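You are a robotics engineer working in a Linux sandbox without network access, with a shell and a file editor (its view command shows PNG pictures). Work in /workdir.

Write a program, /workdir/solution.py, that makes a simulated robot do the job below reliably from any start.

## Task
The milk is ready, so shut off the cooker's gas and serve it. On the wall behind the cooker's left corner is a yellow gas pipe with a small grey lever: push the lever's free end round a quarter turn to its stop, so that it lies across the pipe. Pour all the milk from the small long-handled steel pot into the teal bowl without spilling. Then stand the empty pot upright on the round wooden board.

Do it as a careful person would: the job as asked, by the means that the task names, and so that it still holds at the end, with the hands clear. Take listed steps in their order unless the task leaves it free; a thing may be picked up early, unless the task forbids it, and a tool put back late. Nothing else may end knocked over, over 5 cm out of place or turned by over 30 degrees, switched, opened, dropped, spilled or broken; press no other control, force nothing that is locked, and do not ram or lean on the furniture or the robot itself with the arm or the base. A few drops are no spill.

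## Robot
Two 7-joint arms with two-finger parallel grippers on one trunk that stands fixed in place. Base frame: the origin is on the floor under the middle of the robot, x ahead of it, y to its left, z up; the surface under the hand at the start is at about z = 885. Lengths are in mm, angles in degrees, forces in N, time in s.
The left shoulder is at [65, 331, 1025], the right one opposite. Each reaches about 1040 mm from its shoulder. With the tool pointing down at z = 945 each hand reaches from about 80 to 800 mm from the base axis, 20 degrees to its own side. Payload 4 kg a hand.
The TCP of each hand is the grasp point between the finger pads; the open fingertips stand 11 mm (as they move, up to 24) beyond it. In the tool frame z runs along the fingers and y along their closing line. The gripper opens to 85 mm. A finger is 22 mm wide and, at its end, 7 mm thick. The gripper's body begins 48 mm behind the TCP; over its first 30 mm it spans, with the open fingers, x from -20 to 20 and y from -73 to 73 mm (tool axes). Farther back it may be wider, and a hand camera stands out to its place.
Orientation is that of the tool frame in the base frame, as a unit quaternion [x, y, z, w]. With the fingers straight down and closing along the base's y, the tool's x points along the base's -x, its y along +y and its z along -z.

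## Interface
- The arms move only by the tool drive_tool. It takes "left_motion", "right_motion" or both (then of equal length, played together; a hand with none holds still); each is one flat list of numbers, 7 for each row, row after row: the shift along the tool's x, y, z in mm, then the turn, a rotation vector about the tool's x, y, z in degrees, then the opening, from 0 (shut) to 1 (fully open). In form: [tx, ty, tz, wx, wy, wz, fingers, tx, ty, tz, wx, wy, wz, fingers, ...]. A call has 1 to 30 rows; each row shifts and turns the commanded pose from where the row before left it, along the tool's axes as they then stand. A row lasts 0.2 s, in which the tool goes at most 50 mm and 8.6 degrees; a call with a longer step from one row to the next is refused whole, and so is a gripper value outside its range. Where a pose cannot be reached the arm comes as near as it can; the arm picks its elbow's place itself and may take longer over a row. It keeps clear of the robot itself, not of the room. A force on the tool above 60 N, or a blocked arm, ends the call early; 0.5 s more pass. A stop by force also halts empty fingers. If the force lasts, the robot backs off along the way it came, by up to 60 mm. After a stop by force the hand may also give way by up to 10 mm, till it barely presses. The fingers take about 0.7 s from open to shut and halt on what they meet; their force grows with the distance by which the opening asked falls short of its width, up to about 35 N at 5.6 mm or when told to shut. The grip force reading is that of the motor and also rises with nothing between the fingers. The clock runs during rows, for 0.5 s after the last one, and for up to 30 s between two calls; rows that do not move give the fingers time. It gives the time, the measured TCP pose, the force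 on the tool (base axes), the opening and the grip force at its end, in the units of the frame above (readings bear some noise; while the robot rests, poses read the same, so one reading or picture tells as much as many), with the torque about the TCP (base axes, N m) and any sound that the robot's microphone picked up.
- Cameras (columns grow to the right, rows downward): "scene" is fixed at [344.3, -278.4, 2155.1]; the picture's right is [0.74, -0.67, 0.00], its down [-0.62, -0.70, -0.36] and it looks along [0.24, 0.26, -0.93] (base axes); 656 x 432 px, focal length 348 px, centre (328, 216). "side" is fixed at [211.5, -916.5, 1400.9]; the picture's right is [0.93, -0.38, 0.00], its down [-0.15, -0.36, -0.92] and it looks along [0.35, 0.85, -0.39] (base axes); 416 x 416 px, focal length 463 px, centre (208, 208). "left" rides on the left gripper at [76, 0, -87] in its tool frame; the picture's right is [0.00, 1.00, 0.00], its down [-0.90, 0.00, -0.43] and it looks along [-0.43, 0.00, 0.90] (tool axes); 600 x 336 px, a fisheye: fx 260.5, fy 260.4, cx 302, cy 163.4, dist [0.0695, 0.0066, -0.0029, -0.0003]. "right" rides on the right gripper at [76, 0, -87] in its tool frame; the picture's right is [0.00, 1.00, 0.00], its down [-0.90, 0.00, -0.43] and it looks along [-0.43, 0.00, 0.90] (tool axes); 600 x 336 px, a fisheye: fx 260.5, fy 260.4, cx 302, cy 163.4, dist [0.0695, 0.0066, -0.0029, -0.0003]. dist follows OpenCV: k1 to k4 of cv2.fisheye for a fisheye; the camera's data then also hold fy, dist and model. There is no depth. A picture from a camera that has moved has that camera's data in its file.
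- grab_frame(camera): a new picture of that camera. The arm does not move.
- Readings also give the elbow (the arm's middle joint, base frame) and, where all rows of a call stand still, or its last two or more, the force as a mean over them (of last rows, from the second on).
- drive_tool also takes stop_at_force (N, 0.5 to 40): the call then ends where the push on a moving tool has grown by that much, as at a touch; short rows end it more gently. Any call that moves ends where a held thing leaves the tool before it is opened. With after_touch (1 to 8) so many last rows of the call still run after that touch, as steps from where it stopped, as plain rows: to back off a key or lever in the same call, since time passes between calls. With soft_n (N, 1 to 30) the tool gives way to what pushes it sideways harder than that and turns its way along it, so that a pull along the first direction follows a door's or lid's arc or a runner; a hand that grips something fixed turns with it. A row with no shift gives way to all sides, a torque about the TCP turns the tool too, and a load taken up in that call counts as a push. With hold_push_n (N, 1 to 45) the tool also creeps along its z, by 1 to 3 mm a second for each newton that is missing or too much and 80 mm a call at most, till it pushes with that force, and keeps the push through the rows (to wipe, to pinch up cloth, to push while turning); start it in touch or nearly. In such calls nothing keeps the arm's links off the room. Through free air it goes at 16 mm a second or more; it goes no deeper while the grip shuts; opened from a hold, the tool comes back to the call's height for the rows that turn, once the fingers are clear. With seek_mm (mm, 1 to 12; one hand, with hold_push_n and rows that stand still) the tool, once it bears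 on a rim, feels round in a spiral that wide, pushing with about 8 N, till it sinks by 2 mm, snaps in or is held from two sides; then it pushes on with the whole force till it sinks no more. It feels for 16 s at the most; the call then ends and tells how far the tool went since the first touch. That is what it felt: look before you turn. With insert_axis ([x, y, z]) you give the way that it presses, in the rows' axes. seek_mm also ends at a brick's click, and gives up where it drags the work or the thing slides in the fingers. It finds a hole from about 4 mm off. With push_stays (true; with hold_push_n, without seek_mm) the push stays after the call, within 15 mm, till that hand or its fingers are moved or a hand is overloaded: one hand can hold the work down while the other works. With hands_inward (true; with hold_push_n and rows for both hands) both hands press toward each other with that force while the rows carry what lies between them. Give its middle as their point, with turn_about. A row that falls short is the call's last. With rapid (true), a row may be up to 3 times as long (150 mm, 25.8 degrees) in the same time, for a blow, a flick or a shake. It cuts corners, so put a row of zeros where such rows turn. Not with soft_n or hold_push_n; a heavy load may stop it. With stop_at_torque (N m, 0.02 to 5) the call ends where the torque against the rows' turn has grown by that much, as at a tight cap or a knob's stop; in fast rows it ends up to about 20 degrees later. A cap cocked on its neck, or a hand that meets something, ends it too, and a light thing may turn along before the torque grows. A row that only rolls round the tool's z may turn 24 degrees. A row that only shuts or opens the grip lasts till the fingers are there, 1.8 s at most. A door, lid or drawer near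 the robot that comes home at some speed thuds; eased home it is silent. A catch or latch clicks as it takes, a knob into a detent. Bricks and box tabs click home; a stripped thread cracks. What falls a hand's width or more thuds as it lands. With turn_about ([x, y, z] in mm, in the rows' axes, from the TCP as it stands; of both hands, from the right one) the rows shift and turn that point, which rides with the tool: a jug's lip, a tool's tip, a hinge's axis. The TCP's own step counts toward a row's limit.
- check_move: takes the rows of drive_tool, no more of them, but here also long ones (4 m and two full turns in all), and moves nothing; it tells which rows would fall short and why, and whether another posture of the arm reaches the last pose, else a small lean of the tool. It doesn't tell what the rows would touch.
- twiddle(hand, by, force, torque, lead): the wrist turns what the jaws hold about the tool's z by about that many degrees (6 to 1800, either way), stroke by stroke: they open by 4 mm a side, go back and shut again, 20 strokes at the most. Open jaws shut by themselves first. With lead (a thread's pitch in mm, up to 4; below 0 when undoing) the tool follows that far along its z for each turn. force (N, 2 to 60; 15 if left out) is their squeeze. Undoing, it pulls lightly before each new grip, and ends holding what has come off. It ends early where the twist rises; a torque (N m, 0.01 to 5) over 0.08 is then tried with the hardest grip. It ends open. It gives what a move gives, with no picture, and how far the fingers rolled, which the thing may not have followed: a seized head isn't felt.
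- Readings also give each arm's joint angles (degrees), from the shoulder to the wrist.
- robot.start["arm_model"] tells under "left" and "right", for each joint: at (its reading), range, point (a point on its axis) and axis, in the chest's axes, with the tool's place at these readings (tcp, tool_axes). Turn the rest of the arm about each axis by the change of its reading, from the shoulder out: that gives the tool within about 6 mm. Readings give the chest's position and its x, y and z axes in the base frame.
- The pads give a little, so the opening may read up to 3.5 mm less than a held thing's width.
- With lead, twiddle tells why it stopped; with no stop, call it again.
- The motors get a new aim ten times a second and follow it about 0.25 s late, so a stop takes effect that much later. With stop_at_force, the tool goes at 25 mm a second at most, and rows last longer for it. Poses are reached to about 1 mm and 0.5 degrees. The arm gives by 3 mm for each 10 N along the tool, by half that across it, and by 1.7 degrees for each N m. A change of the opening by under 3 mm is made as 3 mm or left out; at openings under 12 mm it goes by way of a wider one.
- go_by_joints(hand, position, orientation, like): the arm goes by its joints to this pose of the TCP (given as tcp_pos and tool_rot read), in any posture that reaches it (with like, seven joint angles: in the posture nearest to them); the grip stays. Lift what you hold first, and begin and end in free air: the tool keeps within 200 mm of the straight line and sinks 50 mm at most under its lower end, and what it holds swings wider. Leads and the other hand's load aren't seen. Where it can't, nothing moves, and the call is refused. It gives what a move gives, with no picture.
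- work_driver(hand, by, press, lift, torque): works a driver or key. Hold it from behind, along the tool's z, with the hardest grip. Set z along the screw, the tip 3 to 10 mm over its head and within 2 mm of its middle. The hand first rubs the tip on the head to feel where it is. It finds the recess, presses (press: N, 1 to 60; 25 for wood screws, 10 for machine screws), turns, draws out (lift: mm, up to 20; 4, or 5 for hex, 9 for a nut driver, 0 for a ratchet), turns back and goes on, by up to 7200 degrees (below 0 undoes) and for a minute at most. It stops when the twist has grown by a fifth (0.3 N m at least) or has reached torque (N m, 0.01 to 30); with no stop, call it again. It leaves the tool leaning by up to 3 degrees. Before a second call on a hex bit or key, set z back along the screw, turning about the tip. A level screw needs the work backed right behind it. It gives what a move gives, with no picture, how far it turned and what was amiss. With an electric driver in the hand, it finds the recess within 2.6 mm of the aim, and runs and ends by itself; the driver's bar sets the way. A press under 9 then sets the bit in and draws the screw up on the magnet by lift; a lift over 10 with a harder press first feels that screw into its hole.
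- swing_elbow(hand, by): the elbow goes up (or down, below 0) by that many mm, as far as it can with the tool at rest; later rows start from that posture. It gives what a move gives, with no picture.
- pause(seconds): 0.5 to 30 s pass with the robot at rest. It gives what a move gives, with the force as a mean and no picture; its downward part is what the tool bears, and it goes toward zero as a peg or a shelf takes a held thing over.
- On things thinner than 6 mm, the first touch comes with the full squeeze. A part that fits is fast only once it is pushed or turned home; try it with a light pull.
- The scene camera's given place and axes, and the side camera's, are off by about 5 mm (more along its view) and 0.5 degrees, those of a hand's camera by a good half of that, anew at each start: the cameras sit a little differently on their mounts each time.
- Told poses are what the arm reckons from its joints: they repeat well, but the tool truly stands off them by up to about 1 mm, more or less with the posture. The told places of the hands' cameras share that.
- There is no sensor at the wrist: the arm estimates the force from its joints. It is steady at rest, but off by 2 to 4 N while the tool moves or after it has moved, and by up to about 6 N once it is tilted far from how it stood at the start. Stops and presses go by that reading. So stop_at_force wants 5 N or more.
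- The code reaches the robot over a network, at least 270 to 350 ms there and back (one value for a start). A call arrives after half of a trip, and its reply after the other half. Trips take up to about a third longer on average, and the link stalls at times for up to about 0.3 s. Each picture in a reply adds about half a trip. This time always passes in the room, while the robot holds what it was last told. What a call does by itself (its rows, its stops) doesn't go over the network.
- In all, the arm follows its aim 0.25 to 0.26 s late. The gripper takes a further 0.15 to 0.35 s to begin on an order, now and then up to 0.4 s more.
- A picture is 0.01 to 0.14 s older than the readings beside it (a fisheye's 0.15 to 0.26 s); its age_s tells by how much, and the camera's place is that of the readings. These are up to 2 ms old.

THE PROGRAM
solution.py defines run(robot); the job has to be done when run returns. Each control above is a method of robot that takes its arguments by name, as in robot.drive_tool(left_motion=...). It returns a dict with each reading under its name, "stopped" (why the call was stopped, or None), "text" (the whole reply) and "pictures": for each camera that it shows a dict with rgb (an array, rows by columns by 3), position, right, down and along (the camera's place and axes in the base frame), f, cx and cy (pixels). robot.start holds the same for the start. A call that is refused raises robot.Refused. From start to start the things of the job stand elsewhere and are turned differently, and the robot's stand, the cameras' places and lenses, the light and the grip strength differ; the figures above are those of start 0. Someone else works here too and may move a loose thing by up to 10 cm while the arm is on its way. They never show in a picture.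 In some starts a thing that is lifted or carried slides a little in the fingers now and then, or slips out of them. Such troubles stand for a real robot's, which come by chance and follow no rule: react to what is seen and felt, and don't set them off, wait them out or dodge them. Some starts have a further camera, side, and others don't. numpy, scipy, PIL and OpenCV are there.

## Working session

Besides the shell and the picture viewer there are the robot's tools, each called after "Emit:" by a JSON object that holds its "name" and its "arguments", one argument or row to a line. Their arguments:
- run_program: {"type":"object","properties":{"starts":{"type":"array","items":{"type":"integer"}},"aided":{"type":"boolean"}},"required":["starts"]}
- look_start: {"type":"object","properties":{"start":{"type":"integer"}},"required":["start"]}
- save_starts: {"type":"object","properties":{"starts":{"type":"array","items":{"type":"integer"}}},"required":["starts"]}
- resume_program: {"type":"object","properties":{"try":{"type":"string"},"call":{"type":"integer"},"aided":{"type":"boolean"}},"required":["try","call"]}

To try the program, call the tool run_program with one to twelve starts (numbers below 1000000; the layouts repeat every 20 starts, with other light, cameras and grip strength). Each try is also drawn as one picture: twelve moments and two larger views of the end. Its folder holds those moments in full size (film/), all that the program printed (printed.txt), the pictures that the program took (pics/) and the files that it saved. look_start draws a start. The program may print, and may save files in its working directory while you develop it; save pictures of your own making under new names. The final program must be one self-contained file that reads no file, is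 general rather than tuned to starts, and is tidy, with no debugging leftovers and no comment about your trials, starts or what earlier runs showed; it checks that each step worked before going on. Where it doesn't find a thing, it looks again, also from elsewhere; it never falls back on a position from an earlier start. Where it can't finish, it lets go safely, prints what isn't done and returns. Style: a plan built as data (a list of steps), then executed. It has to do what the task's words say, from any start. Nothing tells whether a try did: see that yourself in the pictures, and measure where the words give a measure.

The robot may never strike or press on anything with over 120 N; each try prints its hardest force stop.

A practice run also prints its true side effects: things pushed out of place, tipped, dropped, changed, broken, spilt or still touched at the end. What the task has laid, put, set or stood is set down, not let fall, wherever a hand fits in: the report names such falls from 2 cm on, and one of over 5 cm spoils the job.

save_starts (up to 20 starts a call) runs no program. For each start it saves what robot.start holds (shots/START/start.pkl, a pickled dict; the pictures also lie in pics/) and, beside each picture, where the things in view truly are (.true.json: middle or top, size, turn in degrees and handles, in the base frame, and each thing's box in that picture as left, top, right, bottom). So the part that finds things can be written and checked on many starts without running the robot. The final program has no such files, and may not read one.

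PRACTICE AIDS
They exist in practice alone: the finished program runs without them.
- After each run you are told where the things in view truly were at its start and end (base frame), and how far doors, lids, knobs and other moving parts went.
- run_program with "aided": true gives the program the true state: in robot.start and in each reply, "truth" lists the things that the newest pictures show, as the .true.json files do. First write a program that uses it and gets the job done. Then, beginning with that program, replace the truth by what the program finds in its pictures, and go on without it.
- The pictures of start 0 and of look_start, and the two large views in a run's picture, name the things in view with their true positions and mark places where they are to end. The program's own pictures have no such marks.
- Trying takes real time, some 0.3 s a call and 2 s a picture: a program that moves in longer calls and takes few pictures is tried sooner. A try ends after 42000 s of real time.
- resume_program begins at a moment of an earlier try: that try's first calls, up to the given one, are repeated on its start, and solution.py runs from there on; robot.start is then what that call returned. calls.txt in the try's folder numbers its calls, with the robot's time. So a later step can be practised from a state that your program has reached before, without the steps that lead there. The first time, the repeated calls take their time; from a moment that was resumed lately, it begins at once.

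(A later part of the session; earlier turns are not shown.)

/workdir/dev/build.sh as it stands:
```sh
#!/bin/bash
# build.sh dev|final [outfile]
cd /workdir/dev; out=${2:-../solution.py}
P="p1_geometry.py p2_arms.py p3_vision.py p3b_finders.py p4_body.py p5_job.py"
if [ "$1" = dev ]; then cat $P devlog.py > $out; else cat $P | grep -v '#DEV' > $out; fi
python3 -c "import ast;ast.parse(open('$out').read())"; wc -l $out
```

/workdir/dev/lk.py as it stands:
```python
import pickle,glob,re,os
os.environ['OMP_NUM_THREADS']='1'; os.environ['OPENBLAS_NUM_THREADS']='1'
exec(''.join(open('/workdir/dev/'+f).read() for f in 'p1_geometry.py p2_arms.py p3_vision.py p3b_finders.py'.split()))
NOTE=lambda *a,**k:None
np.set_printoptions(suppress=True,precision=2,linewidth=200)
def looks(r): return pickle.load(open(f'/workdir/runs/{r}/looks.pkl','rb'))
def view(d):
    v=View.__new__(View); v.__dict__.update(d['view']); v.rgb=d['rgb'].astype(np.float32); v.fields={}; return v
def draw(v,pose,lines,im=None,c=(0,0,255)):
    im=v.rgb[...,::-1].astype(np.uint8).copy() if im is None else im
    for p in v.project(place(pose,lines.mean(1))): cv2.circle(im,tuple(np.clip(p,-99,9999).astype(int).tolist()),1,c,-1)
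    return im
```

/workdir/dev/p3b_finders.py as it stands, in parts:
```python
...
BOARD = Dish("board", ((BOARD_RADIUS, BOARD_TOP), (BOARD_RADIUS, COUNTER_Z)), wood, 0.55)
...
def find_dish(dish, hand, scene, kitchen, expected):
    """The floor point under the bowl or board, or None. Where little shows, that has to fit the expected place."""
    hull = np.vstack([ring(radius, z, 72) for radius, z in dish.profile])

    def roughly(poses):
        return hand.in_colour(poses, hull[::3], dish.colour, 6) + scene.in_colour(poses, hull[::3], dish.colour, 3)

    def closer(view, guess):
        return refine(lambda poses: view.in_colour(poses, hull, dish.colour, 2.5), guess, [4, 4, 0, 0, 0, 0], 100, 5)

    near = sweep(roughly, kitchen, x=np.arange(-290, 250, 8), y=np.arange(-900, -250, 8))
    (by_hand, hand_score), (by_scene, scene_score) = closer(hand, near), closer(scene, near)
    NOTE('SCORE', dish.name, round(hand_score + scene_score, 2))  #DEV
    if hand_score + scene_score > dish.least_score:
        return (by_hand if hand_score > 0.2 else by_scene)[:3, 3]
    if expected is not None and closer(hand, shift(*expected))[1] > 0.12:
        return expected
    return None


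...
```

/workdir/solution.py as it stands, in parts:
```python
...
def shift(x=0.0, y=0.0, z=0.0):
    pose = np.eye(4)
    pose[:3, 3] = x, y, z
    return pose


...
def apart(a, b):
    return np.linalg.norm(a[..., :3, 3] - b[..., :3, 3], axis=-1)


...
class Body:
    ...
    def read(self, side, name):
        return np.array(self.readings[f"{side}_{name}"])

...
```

View /workdir/out/o.png

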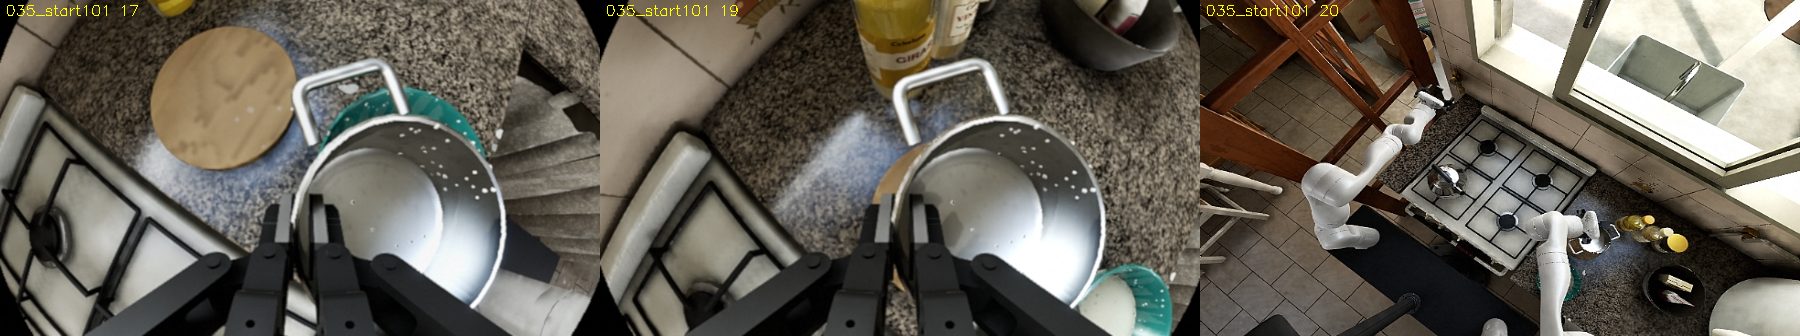

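```bash
cd /workdir/dev; python3 - <<'E'
s=open('p3b_finders.py').read()
old='''    if hand_score + scene_score > dish.least_score:
'''
new='''    unexpected = expected is None or apart(near, shift(*expected)) > 120
    if hand_score + scene_score > dish.least_score * (1.6 if unexpected else 1):
'''
assert old in s
open('p3b_finders.py','w').write(s.replace(old,new))
E
cat > t_far.py <<'E'
exec(open('/workdir/dev/lk.py').read())
L=looks('035_start101'); K=shift(570,45,0)
for h,s,e in ((19,20,np.array([560.2,-359.1,0])),(19,20,None),(17,18,None),(17,18,np.array([480,-300.,0])),(17,18,np.array([740,-548.,0]))):
    print(h,e,find_dish(BOARD,view(L[h]),view(L[s]),K,e))
E
python3 t_far.py
./build.sh final; cd ..; awk 'length>120' solution.py | wc -l; grep -n 'NOTE\|LOG\|DEV\|open(' solution.py; python3 -m pyflakes solution.py 2>&1 | head
python3 - <<'E'
import ast,re
src=open('/workdir/solution.py').read(); t=ast.parse(src); names=set()
for n in ast.walk(t):
    if isinstance(n,(ast.FunctionDef,ast.ClassDef)): names.add(n.name)
    if isinstance(n,ast.Name) and isinstance(n.ctx,ast.Store): names.add(n.id)
    if isinstance(n,ast.Attribute) and isinstance(n.ctx,ast.Store): names.add(n.attr)
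    if isinstance(n,ast.arg): names.add(n.arg)
print([n for n in names if len(re.findall(r'\b'+n+r'\b',src))<2])
print('\n'.join(l.strip() for l in src.split('\n') if '#' in l and '----' not in l))
E
```

```text
19 [ 560.2 -359.1    0. ] [ 560.2 -359.1    0. ]
19 None None
17 None [ 560.21 -359.1     0.  ]
17 [ 480. -300.    0.] [ 560.21 -359.1     0.  ]
17 [ 740. -548.    0.] [ 560.21 -359.1     0.  ]
1209 ../solution.py
0
python3.13: No module named pyflakes
[]
# The pot's frame lies in the middle of its foot, with x along the handles.
# The valve's frame lies on its pivot, with x into the wall; the lever shuts from up (0) toward -y (90).
# The kitchen's frame lies on the floor under the middle of the cooker's grates, with x toward the wall.
fixed = [((290, -1600, 0), (700, 527, 2600)),          # wall
((-295, -1600, 0), (290, 407, COUNTER_Z)),    # counter
((-348, -278, 0), (290, 285, GRATE_Z)),       # cooker with its knobs and rail
((240, -278, 0), (290, 285, 945)),            # its back ledge
((-138, 37, 900), (-88, 217, 1093)),          # kettle's spout and handle
((-130, -850, 890), (210, -640, 1010)),       # room for the basket
((-143, -1300, 1000), (290, -753, 2600)),     # boiler
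((-2000, -1600, 0), (290, -708, COUNTER_Z)),  # side counter
((-2000, -1600, 0), (290, -1000, 1000)),      # room for the things on it
((-2000, -2000, 0), (290, -1180, 2600)),      # side wall with the tap
((-2000, 1100, 0), (700, 2000, 2600)),        # chairs and the other door leaf
((-2000, -2000, 2250), (700, 2000, 2600))]    # ceiling
# Balls that cover the arm: (share of the link, radius), and for the hand (x, y, z, radius) in the tool's frame.
LONGEST_LEG = 22.0  # go_by_joints keeps to the posture asked for only over short legs
# The left hand is rolled a little, so that the same corner of its shut fingers bears on the lever up to the stop.
SEEN_AT_STOP, FELT_AT_STOP = 89.0, 92.0  # the fingers give, so the angle that they feel runs ahead
# A slow trickle runs down the pot's wall, so the pot is tipped briskly and low. Its lip starts far enough in from
# the bowl's rim (LIP_INSETS, by tilt) for its foot to be over the bowl too, and draws back as the stream grows.
# The hand takes the pot's rim on one side; the milk leaves between the other side and the far handle.
# A step whose actions fail is tried again after each of its remedies.
```

Emit:
{"name": "run_program", "arguments": {
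  "starts": [104,105,108,109,110,111,112,114,115,116,118,119]
}}

```text
start 104: the program ran to its end; ended at 191 s after 95 calls; force stops 0; side effects: none; picture: runs/036_start104/film.png
truly, at the start (base frame, mm): cooker gas valve middle [778.0, 460.0, 1035.0], turned to 90.0 degrees (shut 0.0, open 90.0); small pot middle [635.0, -90.0, 948.0], turned 0.0 degrees; bowl middle [382.0, -482.0, 922.0], turned -18.0 degrees; round serving board middle [615.0, -319.0, 898.0], turned 84.0 degrees; kettle lid middle [407.0, 193.0, 1022.0], turned 80.0 degrees; stove kettle middle [405.0, 180.0, 1002.0], turned 80.0 degrees; ignition button middle [246.0, -80.0, 815.0], slid to -0.0 (shut 0.0, open 4.0); front right burner knob middle [240.0, -150.0, 815.0], turned to 0.0 degrees (shut 0.0, open 160.0); back right burner knob middle [240.0, 15.0, 815.0], turned to 0.0 degrees (shut 0.0, open 160.0); front left burner knob middle [240.0, 180.0, 815.0], turned to 0.0 degrees (shut 0.0, open 160.0); back left burner knob middle [240.0, 110.0, 815.0], turned to 0.0 degrees (shut 0.0, open 160.0); oven knob middle [240.0, 265.0, 815.0], turned to 0.0 degrees (shut 0.0, open 210.0)
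truly, at the end (base frame, mm): cooker gas valve middle [778.0, 445.0, 1020.0], turned to -0.0 degrees (shut 0.0, open 90.0); small pot middle [616.0, -319.0, 939.0], turned -30.0 degrees; bowl middle [382.0, -482.0, 922.0], turned -18.0 degrees; round serving board middle [615.0, -319.0, 898.0], turned 84.0 degrees; right french door middle [444.0, 555.0, 972.0], turned to 96.0 degrees (shut 0.0, open 100.0); kettle lid middle [407.0, 193.0, 1022.0], turned 80.0 degrees; stove kettle middle [405.0, 180.0, 1002.0], turned 80.0 degrees; front right burner knob middle [240.0, -150.0, 815.0], turned to 0.0 degrees (shut 0.0, open 160.0); ignition button middle [246.0, -80.0, 815.0], slid to -0.0 (shut 0.0, open 4.0); oil bottle middle [745.0, -440.0, 1005.0], turned -90.0 degrees
truly, parts that move: cooker gas valve turns from 0 (shut) to 90 (open) degrees: 90 at the start, -0 to 90 on the way, -0 at the end; ignition button slides from 0 (shut) to 4 (open) mm: -0 at the start, -0 to -0 on the way, -0 at the end; front right burner knob turns from 0 (shut) to 160 (open) degrees: 0 at the start, 0 to 0 on the way, 0 at the end; back right burner knob turns from 0 (shut) to 160 (open) degrees: 0 at the start, 0 to 0 on the way, 0 at the end; front left burner knob turns from 0 (shut) to 160 (open) degrees: 0 at the start, 0 to 0 on the way, 0 at the end; back left burner knob turns from 0 (shut) to 160 (open) degrees: 0 at the start, 0 to 0 on the way, 0 at the end; oven knob turns from 0 (shut) to 210 (open) degrees: 0 at the start, 0 to 0 on the way, 0 at the end; right french door turns from 0 (shut) to 100 (open) degrees: 96 at the start, 96 to 96 on the way, 96 at the end
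done: find the cooker
done: shut the gas valve
done: pour the milk into the bowl
done: stand the pot on the board
  trouble: the milk is not to be seen in the bowl
done: see the milk in the bowl

start 105: the program ran to its end; ended at 194 s after 94 calls; force stops 0; side effects: small pot is still touched; picture: runs/036_start105/film.png
truly, at the start (base frame, mm): cooker gas valve middle [878.0, 460.0, 1035.0], turned to 90.0 degrees (shut 0.0, open 90.0); small pot middle [735.0, -90.0, 948.0], turned 0.0 degrees; bowl middle [378.0, -330.0, 922.0], turned -90.0 degrees; round serving board middle [565.0, -415.0, 898.0], turned 7.0 degrees; french door lever middle [270.0, 526.0, 930.0], turned to -0.0 degrees (shut 0.0, open 40.0); kettle lid middle [507.0, 193.0, 1022.0], turned 80.0 degrees; ignition button middle [346.0, -80.0, 815.0], slid to -0.0 (shut 0.0, open 4.0); front right burner knob middle [340.0, -150.0, 815.0], turned to 0.0 degrees (shut 0.0, open 160.0); stove kettle middle [505.0, 180.0, 1002.0], turned 80.0 degrees; back right burner knob middle [340.0, 15.0, 815.0], turned to 0.0 degrees (shut 0.0, open 160.0); right french door middle [544.0, 555.0, 972.0], turned to 96.0 degrees (shut 0.0, open 100.0); back left burner knob middle [340.0, 110.0, 815.0], turned to 0.0 degrees (shut 0.0, open 160.0)
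truly, at the end (base frame, mm): cooker gas valve middle [878.0, 445.0, 1020.0], turned to -0.0 degrees (shut 0.0, open 90.0); small pot middle [386.0, -284.0, 1004.0], turned -30.0 degrees; bowl middle [378.0, -330.0, 922.0], turned -90.0 degrees; round serving board middle [565.0, -415.0, 898.0], turned 7.0 degrees; front right burner knob middle [340.0, -150.0, 815.0], turned to 0.0 degrees (shut 0.0, open 160.0); ignition button middle [346.0, -80.0, 815.0], slid to -0.0 (shut 0.0, open 4.0); right french door middle [544.0, 555.0, 972.0], turned to 96.0 degrees (shut 0.0, open 100.0); oil bottle middle [708.0, -440.0, 1005.0], turned -90.0 degrees; back right burner knob middle [340.0, 15.0, 815.0], turned to 0.0 degrees (shut 0.0, open 160.0); kettle lid middle [507.0, 193.0, 1022.0], turned 80.0 degrees; stove kettle middle [505.0, 180.0, 1002.0], turned 80.0 degrees; vinegar bottle middle [708.0, -510.0, 1000.0], turned -80.0 degrees; back left burner knob middle [340.0, 110.0, 815.0], turned to 0.0 degrees (shut 0.0, open 160.0)
truly, parts that move: cooker gas valve turns from 0 (shut) to 90 (open) degrees: 90 at the start, -0 to 90 on the way, -0 at the end; french door lever turns from 0 (shut) to 40 (open) degrees: -0 at the start, -0 to -0 on the way, -0 at the end; ignition button slides from 0 (shut) to 4 (open) mm: -0 at the start, -0 to -0 on the way, -0 at the end; front right burner knob turns from 0 (shut) to 160 (open) degrees: 0 at the start, 0 to 0 on the way, 0 at the end; back right burner knob turns from 0 (shut) to 160 (open) degrees: 0 at the start, 0 to 0 on the way, 0 at the end; right french door turns from 0 (shut) to 100 (open) degrees: 96 at the start, 96 to 96 on the way, 96 at the end; back left burner knob turns from 0 (shut) to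 160 (open) degrees: 0 at the start, 0 to 0 on the way, 0 at the end; front left burner knob turns from 0 (shut) to 160 (open) degrees: 0 at the start, 0 to 0 on the way, 0 at the end
done: find the cooker
done: shut the gas valve
done: pour the milk into the bowl
  trouble: the right arm has no free way on from here
  trouble: the right arm has no free way on from here
  trouble: the right arm has no free way on from here
  trouble: the right arm has no free way on from here
  trouble: the right arm has no free way on from here
  trouble: the right arm has no free way on from here
  trouble: the right arm has no free way on from here
  trouble: the right arm has no free way on from here
  trouble: the right arm has no free way on from here
  trouble: the right arm has no free way on from here
  trouble: the right arm has no free way on from here
  trouble: the right arm has no free way on from here
  trouble: the right arm has no free way on from here
  trouble: the right arm has no free way on from here
  trouble: the right arm has no free way on from here
  trouble: the right arm has no free way on from here
  trouble: the right arm has no free way on from here
  trouble: the right arm has no free way on from here
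  trouble: the right arm has no free way on from here
  trouble: the right arm has no free way on from here
  trouble: the right arm has no free way on from here
  trouble: the right arm has no free way on from here
  trouble: the right arm has no free way on from here
  trouble: the right arm has no free way on from here
not done: stand the pot on the board; see the milk in the bowl

start 108: the program ran to its end; ended at 192 s after 87 calls; force stops 0; side effects: none; picture: runs/036_start108/film.png
truly, at the start (base frame, mm): cooker gas valve middle [928.0, 410.0, 1035.0], turned to 90.0 degrees (shut 0.0, open 90.0); small pot middle [785.0, -140.0, 948.0], turned 0.0 degrees; bowl middle [446.0, -435.0, 922.0], turned 2.0 degrees; round serving board middle [625.0, -431.0, 898.0], turned -97.0 degrees; french door lever middle [320.0, 476.0, 930.0], turned to -0.0 degrees (shut 0.0, open 40.0); front right burner knob middle [390.0, -200.0, 815.0], turned to 0.0 degrees (shut 0.0, open 160.0); ignition button middle [396.0, -130.0, 815.0], slid to -0.0 (shut 0.0, open 4.0); back right burner knob middle [390.0, -35.0, 815.0], turned to 0.0 degrees (shut 0.0, open 160.0); kettle lid middle [557.0, 143.0, 1022.0], turned 80.0 degrees; stove kettle middle [555.0, 130.0, 1002.0], turned 80.0 degrees; right french door middle [594.0, 505.0, 972.0], turned to 96.0 degrees (shut 0.0, open 100.0)
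truly, at the end (base frame, mm): cooker gas valve middle [928.0, 395.0, 1020.0], turned to -0.0 degrees (shut 0.0, open 90.0); small pot middle [629.0, -432.0, 939.0], turned -16.0 degrees; bowl middle [446.0, -435.0, 922.0], turned 2.0 degrees; round serving board middle [625.0, -431.0, 898.0], turned -97.0 degrees; oil bottle middle [830.0, -461.0, 1005.0], turned -90.0 degrees; right french door middle [594.0, 505.0, 972.0], turned to 96.0 degrees (shut 0.0, open 100.0); vinegar bottle middle [830.0, -531.0, 1000.0], turned -80.0 degrees; front right burner knob middle [390.0, -200.0, 815.0], turned to 0.0 degrees (shut 0.0, open 160.0); kettle lid middle [557.0, 143.0, 1022.0], turned 80.0 degrees; fig jam jar middle [850.0, -616.0, 947.0], turned -90.0 degrees; pudding box middle [725.0, -696.0, 945.0], turned -80.0 degrees; small basket middle [700.0, -706.0, 933.0], turned -90.0 degrees; hand cream tube middle [675.0, -716.0, 965.0], turned -90.0 degrees; ignition button middle [396.0, -130.0, 815.0], slid to -0.0 (shut 0.0, open 4.0); stove kettle middle [555.0, 130.0, 1002.0], turned 80.0 degrees
truly, parts that move: cooker gas valve turns from 0 (shut) to 90 (open) degrees: 90 at the start, -0 to 90 on the way, -0 at the end; french door lever turns from 0 (shut) to 40 (open) degrees: -0 at the start, -0 to -0 on the way, -0 at the end; front right burner knob turns from 0 (shut) to 160 (open) degrees: 0 at the start, 0 to 0 on the way, 0 at the end; ignition button slides from 0 (shut) to 4 (open) mm: -0 at the start, -0 to -0 on the way, -0 at the end; back right burner knob turns from 0 (shut) to 160 (open) degrees: 0 at the start, 0 to 0 on the way, 0 at the end; right french door turns from 0 (shut) to 100 (open) degrees: 96 at the start, 96 to 96 on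 the way, 96 at the end; back left burner knob turns from 0 (shut) to 160 (open) degrees: 0 at the start, 0 to 0 on the way, 0 at the end; front left burner knob turns from 0 (shut) to 160 (open) degrees: 0 at the start, 0 to 0 on the way, 0 at the end
done: find the cooker
done: shut the gas valve
done: pour the milk into the bowl
done: stand the pot on the board
done: see the milk in the bowl

start 109: the program ran to its end; ended at 180 s after 85 calls; force stops 0; side effects: none; picture: runs/036_start109/film.png
truly, at the start (base frame, mm): cooker gas valve middle [928.0, 410.0, 1035.0], turned to 90.0 degrees (shut 0.0, open 90.0); small pot middle [785.0, -140.0, 948.0], turned 0.0 degrees; bowl middle [523.0, -492.0, 922.0], turned 67.0 degrees; round serving board middle [717.0, -444.0, 898.0], turned 95.0 degrees; french door lever middle [320.0, 476.0, 930.0], turned to -0.0 degrees (shut 0.0, open 40.0); ignition button middle [396.0, -130.0, 815.0], slid to -0.0 (shut 0.0, open 4.0); front right burner knob middle [390.0, -200.0, 815.0], turned to 0.0 degrees (shut 0.0, open 160.0); kettle lid middle [557.0, 143.0, 1022.0], turned 80.0 degrees; back right burner knob middle [390.0, -35.0, 815.0], turned to 0.0 degrees (shut 0.0, open 160.0); stove kettle middle [555.0, 130.0, 1002.0], turned 80.0 degrees; back left burner knob middle [390.0, 60.0, 815.0], turned to 0.0 degrees (shut 0.0, open 160.0); right french door middle [594.0, 505.0, 972.0], turned to 96.0 degrees (shut 0.0, open 100.0)
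truly, at the end (base frame, mm): cooker gas valve middle [928.0, 395.0, 1020.0], turned to -0.0 degrees (shut 0.0, open 90.0); small pot middle [716.0, -447.0, 939.0], turned 2.0 degrees; bowl middle [523.0, -492.0, 922.0], turned 67.0 degrees; round serving board middle [717.0, -444.0, 898.0], turned 95.0 degrees; oil bottle middle [869.0, -490.0, 1005.0], turned -90.0 degrees; vinegar bottle middle [869.0, -560.0, 1000.0], turned -80.0 degrees; pudding box middle [764.0, -725.0, 945.0], turned -80.0 degrees; hand cream tube middle [714.0, -745.0, 965.0], turned -90.0 degrees; small basket middle [739.0, -735.0, 933.0], turned -90.0 degrees; fig jam jar middle [889.0, -645.0, 947.0], turned -90.0 degrees; right french door middle [594.0, 505.0, 972.0], turned to 96.0 degrees (shut 0.0, open 100.0); detergent pump middle [544.0, -772.0, 1220.0], slid to -0.0 (shut 0.0, open 12.0); pot curtain middle [415.0, -528.0, 802.0], slid to 0.0 (shut 0.0, open 43.0); water heater gas valve middle [928.0, -770.0, 1105.0], turned to 90.0 degrees (shut 0.0, open 90.0); kettle lid middle [557.0, 143.0, 1022.0], turned 80.0 degrees; stove kettle middle [555.0, 130.0, 1002.0], turned 80.0 degrees
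truly, parts that move: cooker gas valve turns from 0 (shut) to 90 (open) degrees: 90 at the start, -0 to 90 on the way, -0 at the end; french door lever turns from 0 (shut) to 40 (open) degrees: -0 at the start, -0 to -0 on the way, -0 at the end; ignition button slides from 0 (shut) to 4 (open) mm: -0 at the start, -0 to -0 on the way, -0 at the end; front right burner knob turns from 0 (shut) to 160 (open) degrees: 0 at the start, 0 to 0 on the way, 0 at the end; back right burner knob turns from 0 (shut) to 160 (open) degrees: 0 at the start, 0 to 0 on the way, 0 at the end; back left burner knob turns from 0 (shut) to 160 (open) degrees: 0 at the start, 0 to 0 on the way, 0 at the end; right french door turns from 0 (shut) to 100 (open) degrees: 96 at the start, 96 to 96 on the way, 96 at the end; front left burner knob turns from 0 (shut) to 160 (open) degrees: 0 at the start, 0 to 0 on the way, 0 at the end
done: find the cooker
done: shut the gas valve
done: pour the milk into the bowl
done: stand the pot on the board
done: see the milk in the bowl

start 110: the program ran to its end; ended at 190 s after 91 calls; force stops 0; side effects: none; picture: runs/036_start110/film.png
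truly, at the start (base frame, mm): cooker gas valve middle [828.0, 460.0, 1035.0], turned to 90.0 degrees (shut 0.0, open 90.0); small pot middle [685.0, -90.0, 948.0], turned 0.0 degrees; bowl middle [364.0, -383.0, 922.0], turned -117.0 degrees; round serving board middle [699.0, -314.0, 898.0], turned -92.0 degrees; french door lever middle [220.0, 526.0, 930.0], turned to -0.0 degrees (shut 0.0, open 40.0); kettle lid middle [457.0, 193.0, 1022.0], turned 80.0 degrees; stove kettle middle [455.0, 180.0, 1002.0], turned 80.0 degrees; ignition button middle [296.0, -80.0, 815.0], slid to -0.0 (shut 0.0, open 4.0); right french door middle [494.0, 555.0, 972.0], turned to 96.0 degrees (shut 0.0, open 100.0); front right burner knob middle [290.0, -150.0, 815.0], turned to 0.0 degrees (shut 0.0, open 160.0); back right burner knob middle [290.0, 15.0, 815.0], turned to 0.0 degrees (shut 0.0, open 160.0); back left burner knob middle [290.0, 110.0, 815.0], turned to 0.0 degrees (shut 0.0, open 160.0)
truly, at the end (base frame, mm): cooker gas valve middle [828.0, 445.0, 1020.0], turned to -0.0 degrees (shut 0.0, open 90.0); small pot middle [690.0, -322.0, 939.0], turned -13.0 degrees; bowl middle [364.0, -383.0, 922.0], turned -117.0 degrees; round serving board middle [699.0, -314.0, 898.0], turned -92.0 degrees; oil bottle middle [770.0, -440.0, 1005.0], turned -90.0 degrees; right french door middle [494.0, 555.0, 972.0], turned to 96.0 degrees (shut 0.0, open 100.0); vinegar bottle middle [770.0, -510.0, 1000.0], turned -80.0 degrees; kettle lid middle [457.0, 193.0, 1022.0], turned 80.0 degrees; fig jam jar middle [790.0, -595.0, 947.0], turned -90.0 degrees; stove kettle middle [455.0, 180.0, 1002.0], turned 80.0 degrees; pudding box middle [665.0, -675.0, 945.0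], turned -80.0 degrees
truly, parts that move: cooker gas valve turns from 0 (shut) to 90 (open) degrees: 90 at the start, -0 to 90 on the way, -0 at the end; french door lever turns from 0 (shut) to 40 (open) degrees: -0 at the start, -0 to -0 on the way, -0 at the end; ignition button slides from 0 (shut) to 4 (open) mm: -0 at the start, -0 to -0 on the way, -0 at the end; right french door turns from 0 (shut) to 100 (open) degrees: 96 at the start, 96 to 96 on the way, 96 at the end; front right burner knob turns from 0 (shut) to 160 (open) degrees: 0 at the start, 0 to 0 on the way, 0 at the end; back right burner knob turns from 0 (shut) to 160 (open) degrees: 0 at the start, 0 to 0 on the way, 0 at the end; back left burner knob turns from 0 (shut) to 160 (open) degrees: 0 at the start, 0 to 0 on the way, 0 at the end; pot curtain slides from 0 (shut) to 43 (open) mm: 0 at the start, 0 to 0 on the way, 0 at the end
done: find the cooker
done: shut the gas valve
done: pour the milk into the bowl
done: stand the pot on the board
done: see the milk in the bowl

start 111: the program ran to its end; ended at 193 s after 92 calls; force stops 0; side effects: none; picture: runs/036_start111/film.png
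truly, at the start (base frame, mm): cooker gas valve middle [828.0, 460.0, 1035.0], turned to 90.0 degrees (shut 0.0, open 90.0); small pot middle [685.0, -90.0, 948.0], turned 0.0 degrees; bowl middle [461.0, -375.0, 922.0], turned 146.0 degrees; round serving board middle [671.0, -322.0, 898.0], turned 7.0 degrees; kettle lid middle [457.0, 193.0, 1022.0], turned 80.0 degrees; stove kettle middle [455.0, 180.0, 1002.0], turned 80.0 degrees; front right burner knob middle [290.0, -150.0, 815.0], turned to 0.0 degrees (shut 0.0, open 160.0); ignition button middle [296.0, -80.0, 815.0], slid to -0.0 (shut 0.0, open 4.0); front left burner knob middle [290.0, 180.0, 815.0], turned to 0.0 degrees (shut 0.0, open 160.0); back left burner knob middle [290.0, 110.0, 815.0], turned to 0.0 degrees (shut 0.0, open 160.0); back right burner knob middle [290.0, 15.0, 815.0], turned to 0.0 degrees (shut 0.0, open 160.0); oven knob middle [290.0, 265.0, 815.0], turned to 0.0 degrees (shut 0.0, open 210.0)
truly, at the end (base frame, mm): cooker gas valve middle [828.0, 445.0, 1020.0], turned to -0.0 degrees (shut 0.0, open 90.0); small pot middle [673.0, -322.0, 939.0], turned 0.0 degrees; bowl middle [461.0, -375.0, 922.0], turned 146.0 degrees; round serving board middle [671.0, -322.0, 898.0], turned 7.0 degrees; right french door middle [494.0, 555.0, 972.0], turned to 96.0 degrees (shut 0.0, open 100.0); front right burner knob middle [290.0, -150.0, 815.0], turned to 0.0 degrees (shut 0.0, open 160.0); kettle lid middle [457.0, 193.0, 1022.0], turned 80.0 degrees; stove kettle middle [455.0, 180.0, 1002.0], turned 80.0 degrees; ignition button middle [296.0, -80.0, 815.0], slid to -0.0 (shut 0.0, open 4.0); back right burner knob middle [290.0, 15.0, 815.0], turned to 0.0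 degrees (shut 0.0, open 160.0)
truly, parts that move: cooker gas valve turns from 0 (shut) to 90 (open) degrees: 90 at the start, -0 to 90 on the way, -0 at the end; front right burner knob turns from 0 (shut) to 160 (open) degrees: 0 at the start, 0 to 0 on the way, 0 at the end; ignition button slides from 0 (shut) to 4 (open) mm: -0 at the start, -0 to -0 on the way, -0 at the end; front left burner knob turns from 0 (shut) to 160 (open) degrees: 0 at the start, 0 to 0 on the way, 0 at the end; back left burner knob turns from 0 (shut) to 160 (open) degrees: 0 at the start, 0 to 0 on the way, 0 at the end; back right burner knob turns from 0 (shut) to 160 (open) degrees: 0 at the start, 0 to 0 on the way, 0 at the end; oven knob turns from 0 (shut) to 210 (open) degrees: 0 at the start, 0 to 0 on the way, 0 at the end; right french door turns from 0 (shut) to 100 (open) degrees: 96 at the start, 96 to 96 on the way, 96 at the end
done: find the cooker
done: shut the gas valve
done: pour the milk into the bowl
done: stand the pot on the board
  trouble: the milk is not to be seen in the bowl
done: see the milk in the bowl

start 112: the program ran to its end; ended at 181 s after 83 calls; force stops 0; side effects: none; picture: runs/036_start112/film.png
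truly, at the start (base frame, mm): cooker gas valve middle [828.0, 460.0, 1035.0], turned to 90.0 degrees (shut 0.0, open 90.0); small pot middle [685.0, -90.0, 948.0], turned 0.0 degrees; bowl middle [336.0, -338.0, 922.0], turned -92.0 degrees; round serving board middle [529.0, -371.0, 898.0], turned -16.0 degrees; kettle lid middle [457.0, 193.0, 1022.0], turned 80.0 degrees; stove kettle middle [455.0, 180.0, 1002.0], turned 80.0 degrees; front left burner knob middle [290.0, 180.0, 815.0], turned to 0.0 degrees (shut 0.0, open 160.0); oven knob middle [290.0, 265.0, 815.0], turned to 0.0 degrees (shut 0.0, open 210.0); ignition button middle [296.0, -80.0, 815.0], slid to -0.0 (shut 0.0, open 4.0); front right burner knob middle [290.0, -150.0, 815.0], turned to 0.0 degrees (shut 0.0, open 160.0); back left burner knob middle [290.0, 110.0, 815.0], turned to 0.0 degrees (shut 0.0, open 160.0); back right burner knob middle [290.0, 15.0, 815.0], turned to 0.0 degrees (shut 0.0, open 160.0); french door lever middle [220.0, 526.0, 930.0], turned to -0.0 degrees (shut 0.0, open 40.0)
truly, at the end (base frame, mm): cooker gas valve middle [828.0, 445.0, 1020.0], turned to -0.0 degrees (shut 0.0, open 90.0); small pot middle [528.0, -371.0, 939.0], turned -18.0 degrees; bowl middle [336.0, -338.0, 922.0], turned -92.0 degrees; round serving board middle [529.0, -371.0, 898.0], turned -16.0 degrees; oil bottle middle [685.0, -440.0, 1005.0], turned -90.0 degrees; right french door middle [494.0, 555.0, 972.0], turned to 96.0 degrees (shut 0.0, open 100.0); vinegar bottle middle [685.0, -510.0, 1000.0], turned -80.0 degrees; front right burner knob middle [290.0, -150.0, 815.0], turned to 0.0 degrees (shut 0.0, open 160.0); kettle lid middle [457.0, 193.0, 1022.0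], turned 80.0 degrees; fig jam jar middle [705.0, -595.0, 947.0], turned -90.0 degrees; ignition button middle [296.0, -80.0, 815.0], slid to -0.0 (shut 0.0, open 4.0); stove kettle middle [455.0, 180.0, 1002.0], turned 80.0 degrees; pudding box middle [580.0, -675.0, 945.0], turned -80.0 degrees; small basket middle [555.0, -685.0, 933.0], turned -90.0 degrees; hand cream tube middle [530.0, -695.0, 965.0], turned -90.0 degrees
truly, parts that move: cooker gas valve turns from 0 (shut) to 90 (open) degrees: 90 at the start, -0 to 90 on the way, -0 at the end; front left burner knob turns from 0 (shut) to 160 (open) degrees: 0 at the start, 0 to 0 on the way, 0 at the end; oven knob turns from 0 (shut) to 210 (open) degrees: 0 at the start, 0 to 0 on the way, 0 at the end; ignition button slides from 0 (shut) to 4 (open) mm: -0 at the start, -0 to -0 on the way, -0 at the end; front right burner knob turns from 0 (shut) to 160 (open) degrees: 0 at the start, 0 to 0 on the way, 0 at the end; back left burner knob turns from 0 (shut) to 160 (open) degrees: 0 at the start, 0 to 0 on the way, 0 at the end; back right burner knob turns from 0 (shut) to 160 (open) degrees: 0 at the start, 0 to 0 on the way, 0 at the end; french door lever turns from 0 (shut) to 40 (open) degrees: -0 at the start, -0 to -0 on the way, -0 at the end
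done: find the cooker
done: shut the gas valve
done: pour the milk into the bowl
done: stand the pot on the board
done: see the milk in the bowl

start 114: the program ran to its end; ended at 224 s after 104 calls; force stops 0; side effects: none; picture: runs/036_start114/film.png
truly, at the start (base frame, mm): cooker gas valve middle [828.0, 510.0, 1035.0], turned to 90.0 degrees (shut 0.0, open 90.0); small pot middle [685.0, -40.0, 948.0], turned 0.0 degrees; bowl middle [350.0, -300.0, 922.0], turned -79.0 degrees; round serving board middle [579.0, -385.0, 898.0], turned 132.0 degrees; french door lever middle [220.0, 576.0, 930.0], turned to -0.0 degrees (shut 0.0, open 40.0); right french door middle [494.0, 605.0, 972.0], turned to 96.0 degrees (shut 0.0, open 100.0); kettle lid middle [457.0, 243.0, 1022.0], turned 80.0 degrees; front right burner knob middle [290.0, -100.0, 815.0], turned to 0.0 degrees (shut 0.0, open 160.0); ignition button middle [296.0, -30.0, 815.0], slid to -0.0 (shut 0.0, open 4.0); stove kettle middle [455.0, 230.0, 1002.0], turned 80.0 degrees; back right burner knob middle [290.0, 65.0, 815.0], turned to 0.0 degrees (shut 0.0, open 160.0)
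truly, at the end (base frame, mm): cooker gas valve middle [828.0, 495.0, 1020.0], turned to -0.0 degrees (shut 0.0, open 90.0); small pot middle [581.0, -384.0, 939.0], turned 0.0 degrees; bowl middle [350.0, -300.0, 922.0], turned -79.0 degrees; round serving board middle [579.0, -385.0, 898.0], turned 131.0 degrees; right french door middle [494.0, 605.0, 972.0], turned to 96.0 degrees (shut 0.0, open 100.0); kettle lid middle [457.0, 243.0, 1022.0], turned 80.0 degrees; front right burner knob middle [290.0, -100.0, 815.0], turned to 0.0 degrees (shut 0.0, open 160.0); pot curtain middle [315.0, -428.0, 802.0], slid to 0.0 (shut 0.0, open 43.0); stove kettle middle [455.0, 230.0, 1002.0], turned 80.0 degrees; ignition button middle [296.0, -30.0, 815.0], slid to -0.0 (shut 0.0, open 4.0); detergent pump middle [444.0, -672.0, 1220.0], slid to -0.0 (shut 0.0, open 12.0)
truly, parts that move: cooker gas valve turns from 0 (shut) to 90 (open) degrees: 90 at the start, -0 to 90 on the way, -0 at the end; french door lever turns from 0 (shut) to 40 (open) degrees: -0 at the start, -0 to -0 on the way, -0 at the end; right french door turns from 0 (shut) to 100 (open) degrees: 96 at the start, 96 to 96 on the way, 96 at the end; front right burner knob turns from 0 (shut) to 160 (open) degrees: 0 at the start, 0 to 0 on the way, 0 at the end; ignition button slides from 0 (shut) to 4 (open) mm: -0 at the start, -0 to -0 on the way, -0 at the end; back right burner knob turns from 0 (shut) to 160 (open) degrees: 0 at the start, 0 to 0 on the way, 0 at the end; back left burner knob turns from 0 (shut) to 160 (open) degrees: 0 at the start, 0 to 0 on the way, 0 at the end; pot curtain slides from 0 (shut) to 43 (open) mm: 0 at the start, 0 to 0 on the way, 0 at the end
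done: find the cooker
done: shut the gas valve
done: pour the milk into the bowl
done: stand the pot on the board
  trouble: the milk is not to be seen in the bowl
done: see the milk in the bowl

start 115: the program ran to its end; ended at 206 s after 94 calls; force stops 0; side effects: none; picture: runs/036_start115/film.png
truly, at the start (base frame, mm): cooker gas valve middle [878.0, 460.0, 1035.0], turned to 90.0 degrees (shut 0.0, open 90.0); small pot middle [735.0, -90.0, 948.0], turned 0.0 degrees; bowl middle [409.0, -391.0, 922.0], turned -120.0 degrees; round serving board middle [622.0, -305.0, 898.0], turned 85.0 degrees; french door lever middle [270.0, 526.0, 930.0], turned to -0.0 degrees (shut 0.0, open 40.0); front right burner knob middle [340.0, -150.0, 815.0], turned to 0.0 degrees (shut 0.0, open 160.0); ignition button middle [346.0, -80.0, 815.0], slid to -0.0 (shut 0.0, open 4.0); kettle lid middle [507.0, 193.0, 1022.0], turned 80.0 degrees; back right burner knob middle [340.0, 15.0, 815.0], turned to 0.0 degrees (shut 0.0, open 160.0); stove kettle middle [505.0, 180.0, 1002.0], turned 80.0 degrees; right french door middle [544.0, 555.0, 972.0], turned to 96.0 degrees (shut 0.0, open 100.0)
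truly, at the end (base frame, mm): cooker gas valve middle [878.0, 445.0, 1020.0], turned to -0.0 degrees (shut 0.0, open 90.0); small pot middle [624.0, -305.0, 939.0], turned -28.0 degrees; bowl middle [409.0, -391.0, 922.0], turned -120.0 degrees; round serving board middle [622.0, -305.0, 898.0], turned 85.0 degrees; right french door middle [544.0, 555.0, 972.0], turned to 96.0 degrees (shut 0.0, open 100.0); oil bottle middle [749.0, -440.0, 1005.0], turned -90.0 degrees; kettle lid middle [507.0, 193.0, 1022.0], turned 80.0 degrees; vinegar bottle middle [749.0, -510.0, 1000.0], turned -80.0 degrees; stove kettle middle [505.0, 180.0, 1002.0], turned 80.0 degrees; front right burner knob middle [340.0, -150.0, 815.0], turned to 0.0 degrees (shut 0.0, open 160.0); ignition button middle [346.0, -80.0, 815.0], slid to -0.0 (shut 0.0, open 4.0)
truly, parts that move: cooker gas valve turns from 0 (shut) to 90 (open) degrees: 90 at the start, -0 to 90 on the way, -0 at the end; french door lever turns from 0 (shut) to 40 (open) degrees: -0 at the start, -0 to -0 on the way, -0 at the end; front right burner knob turns from 0 (shut) to 160 (open) degrees: 0 at the start, 0 to 0 on the way, 0 at the end; ignition button slides from 0 (shut) to 4 (open) mm: -0 at the start, -0 to -0 on the way, -0 at the end; back right burner knob turns from 0 (shut) to 160 (open) degrees: 0 at the start, 0 to 0 on the way, 0 at the end; right french door turns from 0 (shut) to 100 (open) degrees: 96 at the start, 96 to 96 on the way, 96 at the end; back left burner knob turns from 0 (shut) to 160 (open) degrees: 0 at the start, 0 to 0 on the way, 0 at the end; detergent pump slides from 0 (shut) to 12 (open) mm: -0 at the start, -0 to -0 on the way, -0 at the end
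done: find the cooker
done: shut the gas valve
done: pour the milk into the bowl
done: stand the pot on the board
  trouble: the milk is not to be seen in the bowl
done: see the milk in the bowl

start 116: the program ran to its end; ended at 306 s after 125 calls; force stops 0; side effects: none; picture: runs/036_start116/film.png
truly, at the start (base frame, mm): cooker gas valve middle [978.0, 260.0, 1035.0], turned to 90.0 degrees (shut 0.0, open 90.0); small pot middle [835.0, -290.0, 948.0], turned 0.0 degrees; bowl middle [513.0, -583.0, 922.0], turned 113.0 degrees; round serving board middle [807.0, -560.0, 898.0], turned -90.0 degrees; french door lever middle [370.0, 326.0, 930.0], turned to -0.0 degrees (shut 0.0, open 40.0); ignition button middle [446.0, -280.0, 815.0], slid to -0.0 (shut 0.0, open 4.0); front right burner knob middle [440.0, -350.0, 815.0], turned to 0.0 degrees (shut 0.0, open 160.0); back right burner knob middle [440.0, -185.0, 815.0], turned to 0.0 degrees (shut 0.0, open 160.0); right french door middle [644.0, 355.0, 972.0], turned to 96.0 degrees (shut 0.0, open 100.0); kettle lid middle [607.0, -7.0, 1022.0], turned 80.0 degrees; stove kettle middle [605.0, -20.0, 1002.0], turned 80.0 degrees; back left burner knob middle [440.0, -90.0, 815.0], turned to 0.0 degrees (shut 0.0, open 160.0)
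truly, at the end (base frame, mm): cooker gas valve middle [978.0, 245.0, 1020.0], turned to -0.0 degrees (shut 0.0, open 90.0); small pot middle [812.0, -558.0, 939.0], turned -47.0 degrees; bowl middle [513.0, -583.0, 922.0], turned 113.0 degrees; round serving board middle [807.0, -560.0, 898.0], turned -90.0 degrees; right french door middle [644.0, 355.0, 972.0], turned to 96.0 degrees (shut 0.0, open 100.0); kettle lid middle [607.0, -7.0, 1022.0], turned 80.0 degrees; stove kettle middle [605.0, -20.0, 1002.0], turned 80.0 degrees; front right burner knob middle [440.0, -350.0, 815.0], turned to 0.0 degrees (shut 0.0, open 160.0); ignition button middle [446.0, -280.0, 815.0], slid to -0.0 (shut 0.0, open 4.0); oil bottle middle [947.0, -640.0, 1005.0], turned -90.0 degrees; pot curtain middle [465.0, -678.0, 802.0], slid to 0.0 (shut 0.0, open 43.0)
truly, parts that move: cooker gas valve turns from 0 (shut) to 90 (open) degrees: 90 at the start, -0 to 90 on the way, -0 at the end; french door lever turns from 0 (shut) to 40 (open) degrees: -0 at the start, -0 to -0 on the way, -0 at the end; ignition button slides from 0 (shut) to 4 (open) mm: -0 at the start, -0 to -0 on the way, -0 at the end; front right burner knob turns from 0 (shut) to 160 (open) degrees: 0 at the start, 0 to 0 on the way, 0 at the end; back right burner knob turns from 0 (shut) to 160 (open) degrees: 0 at the start, 0 to 0 on the way, 0 at the end; right french door turns from 0 (shut) to 100 (open) degrees: 96 at the start, 96 to 96 on the way, 96 at the end; back left burner knob turns from 0 (shut) to 160 (open) degrees: 0 at the start, 0 to 0 on the way, 0 at the end; pot curtain slides from 0 (shut) to 43 (open) mm: 0 at the start, 0 to 0 on the way, 0 at the end
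done: find the cooker
  trouble: there is no free way for the arm
done: shut the gas valve
  trouble: the pot is not to be seen
done: pour the milk into the bowl
  trouble: the board has not been seen from close by
done: stand the pot on the board
  trouble: the milk is not to be seen in the bowl
  trouble: the milk is not to be seen in the bowl
done: see the milk in the bowl

start 118: the program ran to its end; ended at 183 s after 82 calls; force stops 0; side effects: none; picture: runs/036_start118/film.png
truly, at the start (base frame, mm): cooker gas valve middle [778.0, 460.0, 1035.0], turned to 90.0 degrees (shut 0.0, open 90.0); small pot middle [635.0, -90.0, 948.0], turned 0.0 degrees; bowl middle [314.0, -421.0, 922.0], turned 103.0 degrees; round serving board middle [626.0, -321.0, 898.0], turned -171.0 degrees; kettle lid middle [407.0, 193.0, 1022.0], turned 80.0 degrees; stove kettle middle [405.0, 180.0, 1002.0], turned 80.0 degrees; front right burner knob middle [240.0, -150.0, 815.0], turned to 0.0 degrees (shut 0.0, open 160.0); back left burner knob middle [240.0, 110.0, 815.0], turned to 0.0 degrees (shut 0.0, open 160.0); front left burner knob middle [240.0, 180.0, 815.0], turned to 0.0 degrees (shut 0.0, open 160.0); ignition button middle [246.0, -80.0, 815.0], slid to -0.0 (shut 0.0, open 4.0); oven knob middle [240.0, 265.0, 815.0], turned to 0.0 degrees (shut 0.0, open 210.0); back right burner knob middle [240.0, 15.0, 815.0], turned to 0.0 degrees (shut 0.0, open 160.0)
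truly, at the end (base frame, mm): cooker gas valve middle [778.0, 445.0, 1020.0], turned to -0.0 degrees (shut 0.0, open 90.0); small pot middle [629.0, -316.0, 939.0], turned -45.0 degrees; bowl middle [314.0, -421.0, 922.0], turned 103.0 degrees; round serving board middle [626.0, -321.0, 898.0], turned -171.0 degrees; oil bottle middle [761.0, -440.0, 1005.0], turned -90.0 degrees; right french door middle [444.0, 555.0, 972.0], turned to 96.0 degrees (shut 0.0, open 100.0); vinegar bottle middle [761.0, -510.0, 1000.0], turned -80.0 degrees; fig jam jar middle [781.0, -595.0, 947.0], turned -90.0 degrees; kettle lid middle [407.0, 193.0, 1022.0], turned 80.0 degrees; pudding box middle [656.0, -675.0, 945.0], turned -80.0 degrees; stove kettle middle [405.0, 180.0, 1002.0], turned 80.0 degrees; small basket middle [631.0, -685.0, 933.0], turned -90.0 degrees; hand cream tube middle [606.0, -695.0, 965.0], turned -90.0 degrees; front right burner knob middle [240.0, -150.0, 815.0], turned to 0.0 degrees (shut 0.0, open 160.0)
truly, parts that move: cooker gas valve turns from 0 (shut) to 90 (open) degrees: 90 at the start, -0 to 90 on the way, -0 at the end; front right burner knob turns from 0 (shut) to 160 (open) degrees: 0 at the start, 0 to 0 on the way, 0 at the end; back left burner knob turns from 0 (shut) to 160 (open) degrees: 0 at the start, 0 to 0 on the way, 0 at the end; front left burner knob turns from 0 (shut) to 160 (open) degrees: 0 at the start, 0 to 0 on the way, 0 at the end; ignition button slides from 0 (shut) to 4 (open) mm: -0 at the start, -0 to -0 on the way, -0 at the end; oven knob turns from 0 (shut) to 210 (open) degrees: 0 at the start, 0 to 0 on the way, 0 at the end; back right burner knob turns from 0 (shut) to 160 (open) degrees: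 0 at the start, 0 to 0 on the way, 0 at the end; right french door turns from 0 (shut) to 100 (open) degrees: 96 at the start, 96 to 96 on the way, 96 at the end
done: find the cooker
done: shut the gas valve
done: pour the milk into the bowl
done: stand the pot on the board
done: see the milk in the bowl

start 119: the program ran to its end; ended at 186 s after 86 calls; force stops 0; side effects: none; picture: runs/036_start119/film.png
truly, at the start (base frame, mm): cooker gas valve middle [778.0, 460.0, 1035.0], turned to 90.0 degrees (shut 0.0, open 90.0); small pot middle [635.0, -90.0, 948.0], turned 0.0 degrees; bowl middle [310.0, -406.0, 922.0], turned 166.0 degrees; round serving board middle [496.0, -360.0, 898.0], turned -90.0 degrees; kettle lid middle [407.0, 193.0, 1022.0], turned 80.0 degrees; stove kettle middle [405.0, 180.0, 1002.0], turned 80.0 degrees; back left burner knob middle [240.0, 110.0, 815.0], turned to 0.0 degrees (shut 0.0, open 160.0); front left burner knob middle [240.0, 180.0, 815.0], turned to 0.0 degrees (shut 0.0, open 160.0); ignition button middle [246.0, -80.0, 815.0], slid to -0.0 (shut 0.0, open 4.0); front right burner knob middle [240.0, -150.0, 815.0], turned to 0.0 degrees (shut 0.0, open 160.0); oven knob middle [240.0, 265.0, 815.0], turned to 0.0 degrees (shut 0.0, open 210.0); back right burner knob middle [240.0, 15.0, 815.0], turned to 0.0 degrees (shut 0.0, open 160.0)
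truly, at the end (base frame, mm): cooker gas valve middle [778.0, 445.0, 1020.0], turned to -0.0 degrees (shut 0.0, open 90.0); small pot middle [497.0, -359.0, 939.0], turned -30.0 degrees; bowl middle [310.0, -406.0, 922.0], turned 166.0 degrees; round serving board middle [496.0, -360.0, 898.0], turned -90.0 degrees; oil bottle middle [636.0, -440.0, 1005.0], turned -90.0 degrees; right french door middle [444.0, 555.0, 972.0], turned to 96.0 degrees (shut 0.0, open 100.0); vinegar bottle middle [636.0, -510.0, 1000.0], turned -80.0 degrees; front right burner knob middle [240.0, -150.0, 815.0], turned to 0.0 degrees (shut 0.0, open 160.0); kettle lid middle [407.0, 193.0, 1022.0], turned 80.0 degrees; fig jam jar middle [656.0, -595.0, 947.0], turned -90.0 degrees; stove kettle middle [405.0, 180.0, 1002.0], turned 80.0 degrees; pot curtain middle [265.0, -478.0, 802.0], slid to 0.0 (shut 0.0, open 43.0); ignition button middle [246.0, -80.0, 815.0], slid to -0.0 (shut 0.0, open 4.0); pudding box middle [531.0, -675.0, 945.0], turned -80.0 degrees; small basket middle [506.0, -685.0, 933.0], turned -90.0 degrees; hand cream tube middle [481.0, -695.0, 965.0], turned -90.0 degrees
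truly, parts that move: cooker gas valve turns from 0 (shut) to 90 (open) degrees: 90 at the start, -0 to 90 on the way, -0 at the end; back left burner knob turns from 0 (shut) to 160 (open) degrees: 0 at the start, 0 to 0 on the way, 0 at the end; front left burner knob turns from 0 (shut) to 160 (open) degrees: 0 at the start, 0 to 0 on the way, 0 at the end; ignition button slides from 0 (shut) to 4 (open) mm: -0 at the start, -0 to -0 on the way, -0 at the end; front right burner knob turns from 0 (shut) to 160 (open) degrees: 0 at the start, 0 to 0 on the way, 0 at the end; oven knob turns from 0 (shut) to 210 (open) degrees: 0 at the start, 0 to 0 on the way, 0 at the end; back right burner knob turns from 0 (shut) to 160 (open) degrees: 0 at the start, 0 to 0 on the way, 0 at the end; right french door turns from 0 (shut) to 100 (open) degrees: 96 at the start, 96 to 96 on the way, 96 at the end
done: find the cooker
done: shut the gas valve
done: pour the milk into the bowl
done: stand the pot on the board
done: see the milk in the bowl
```

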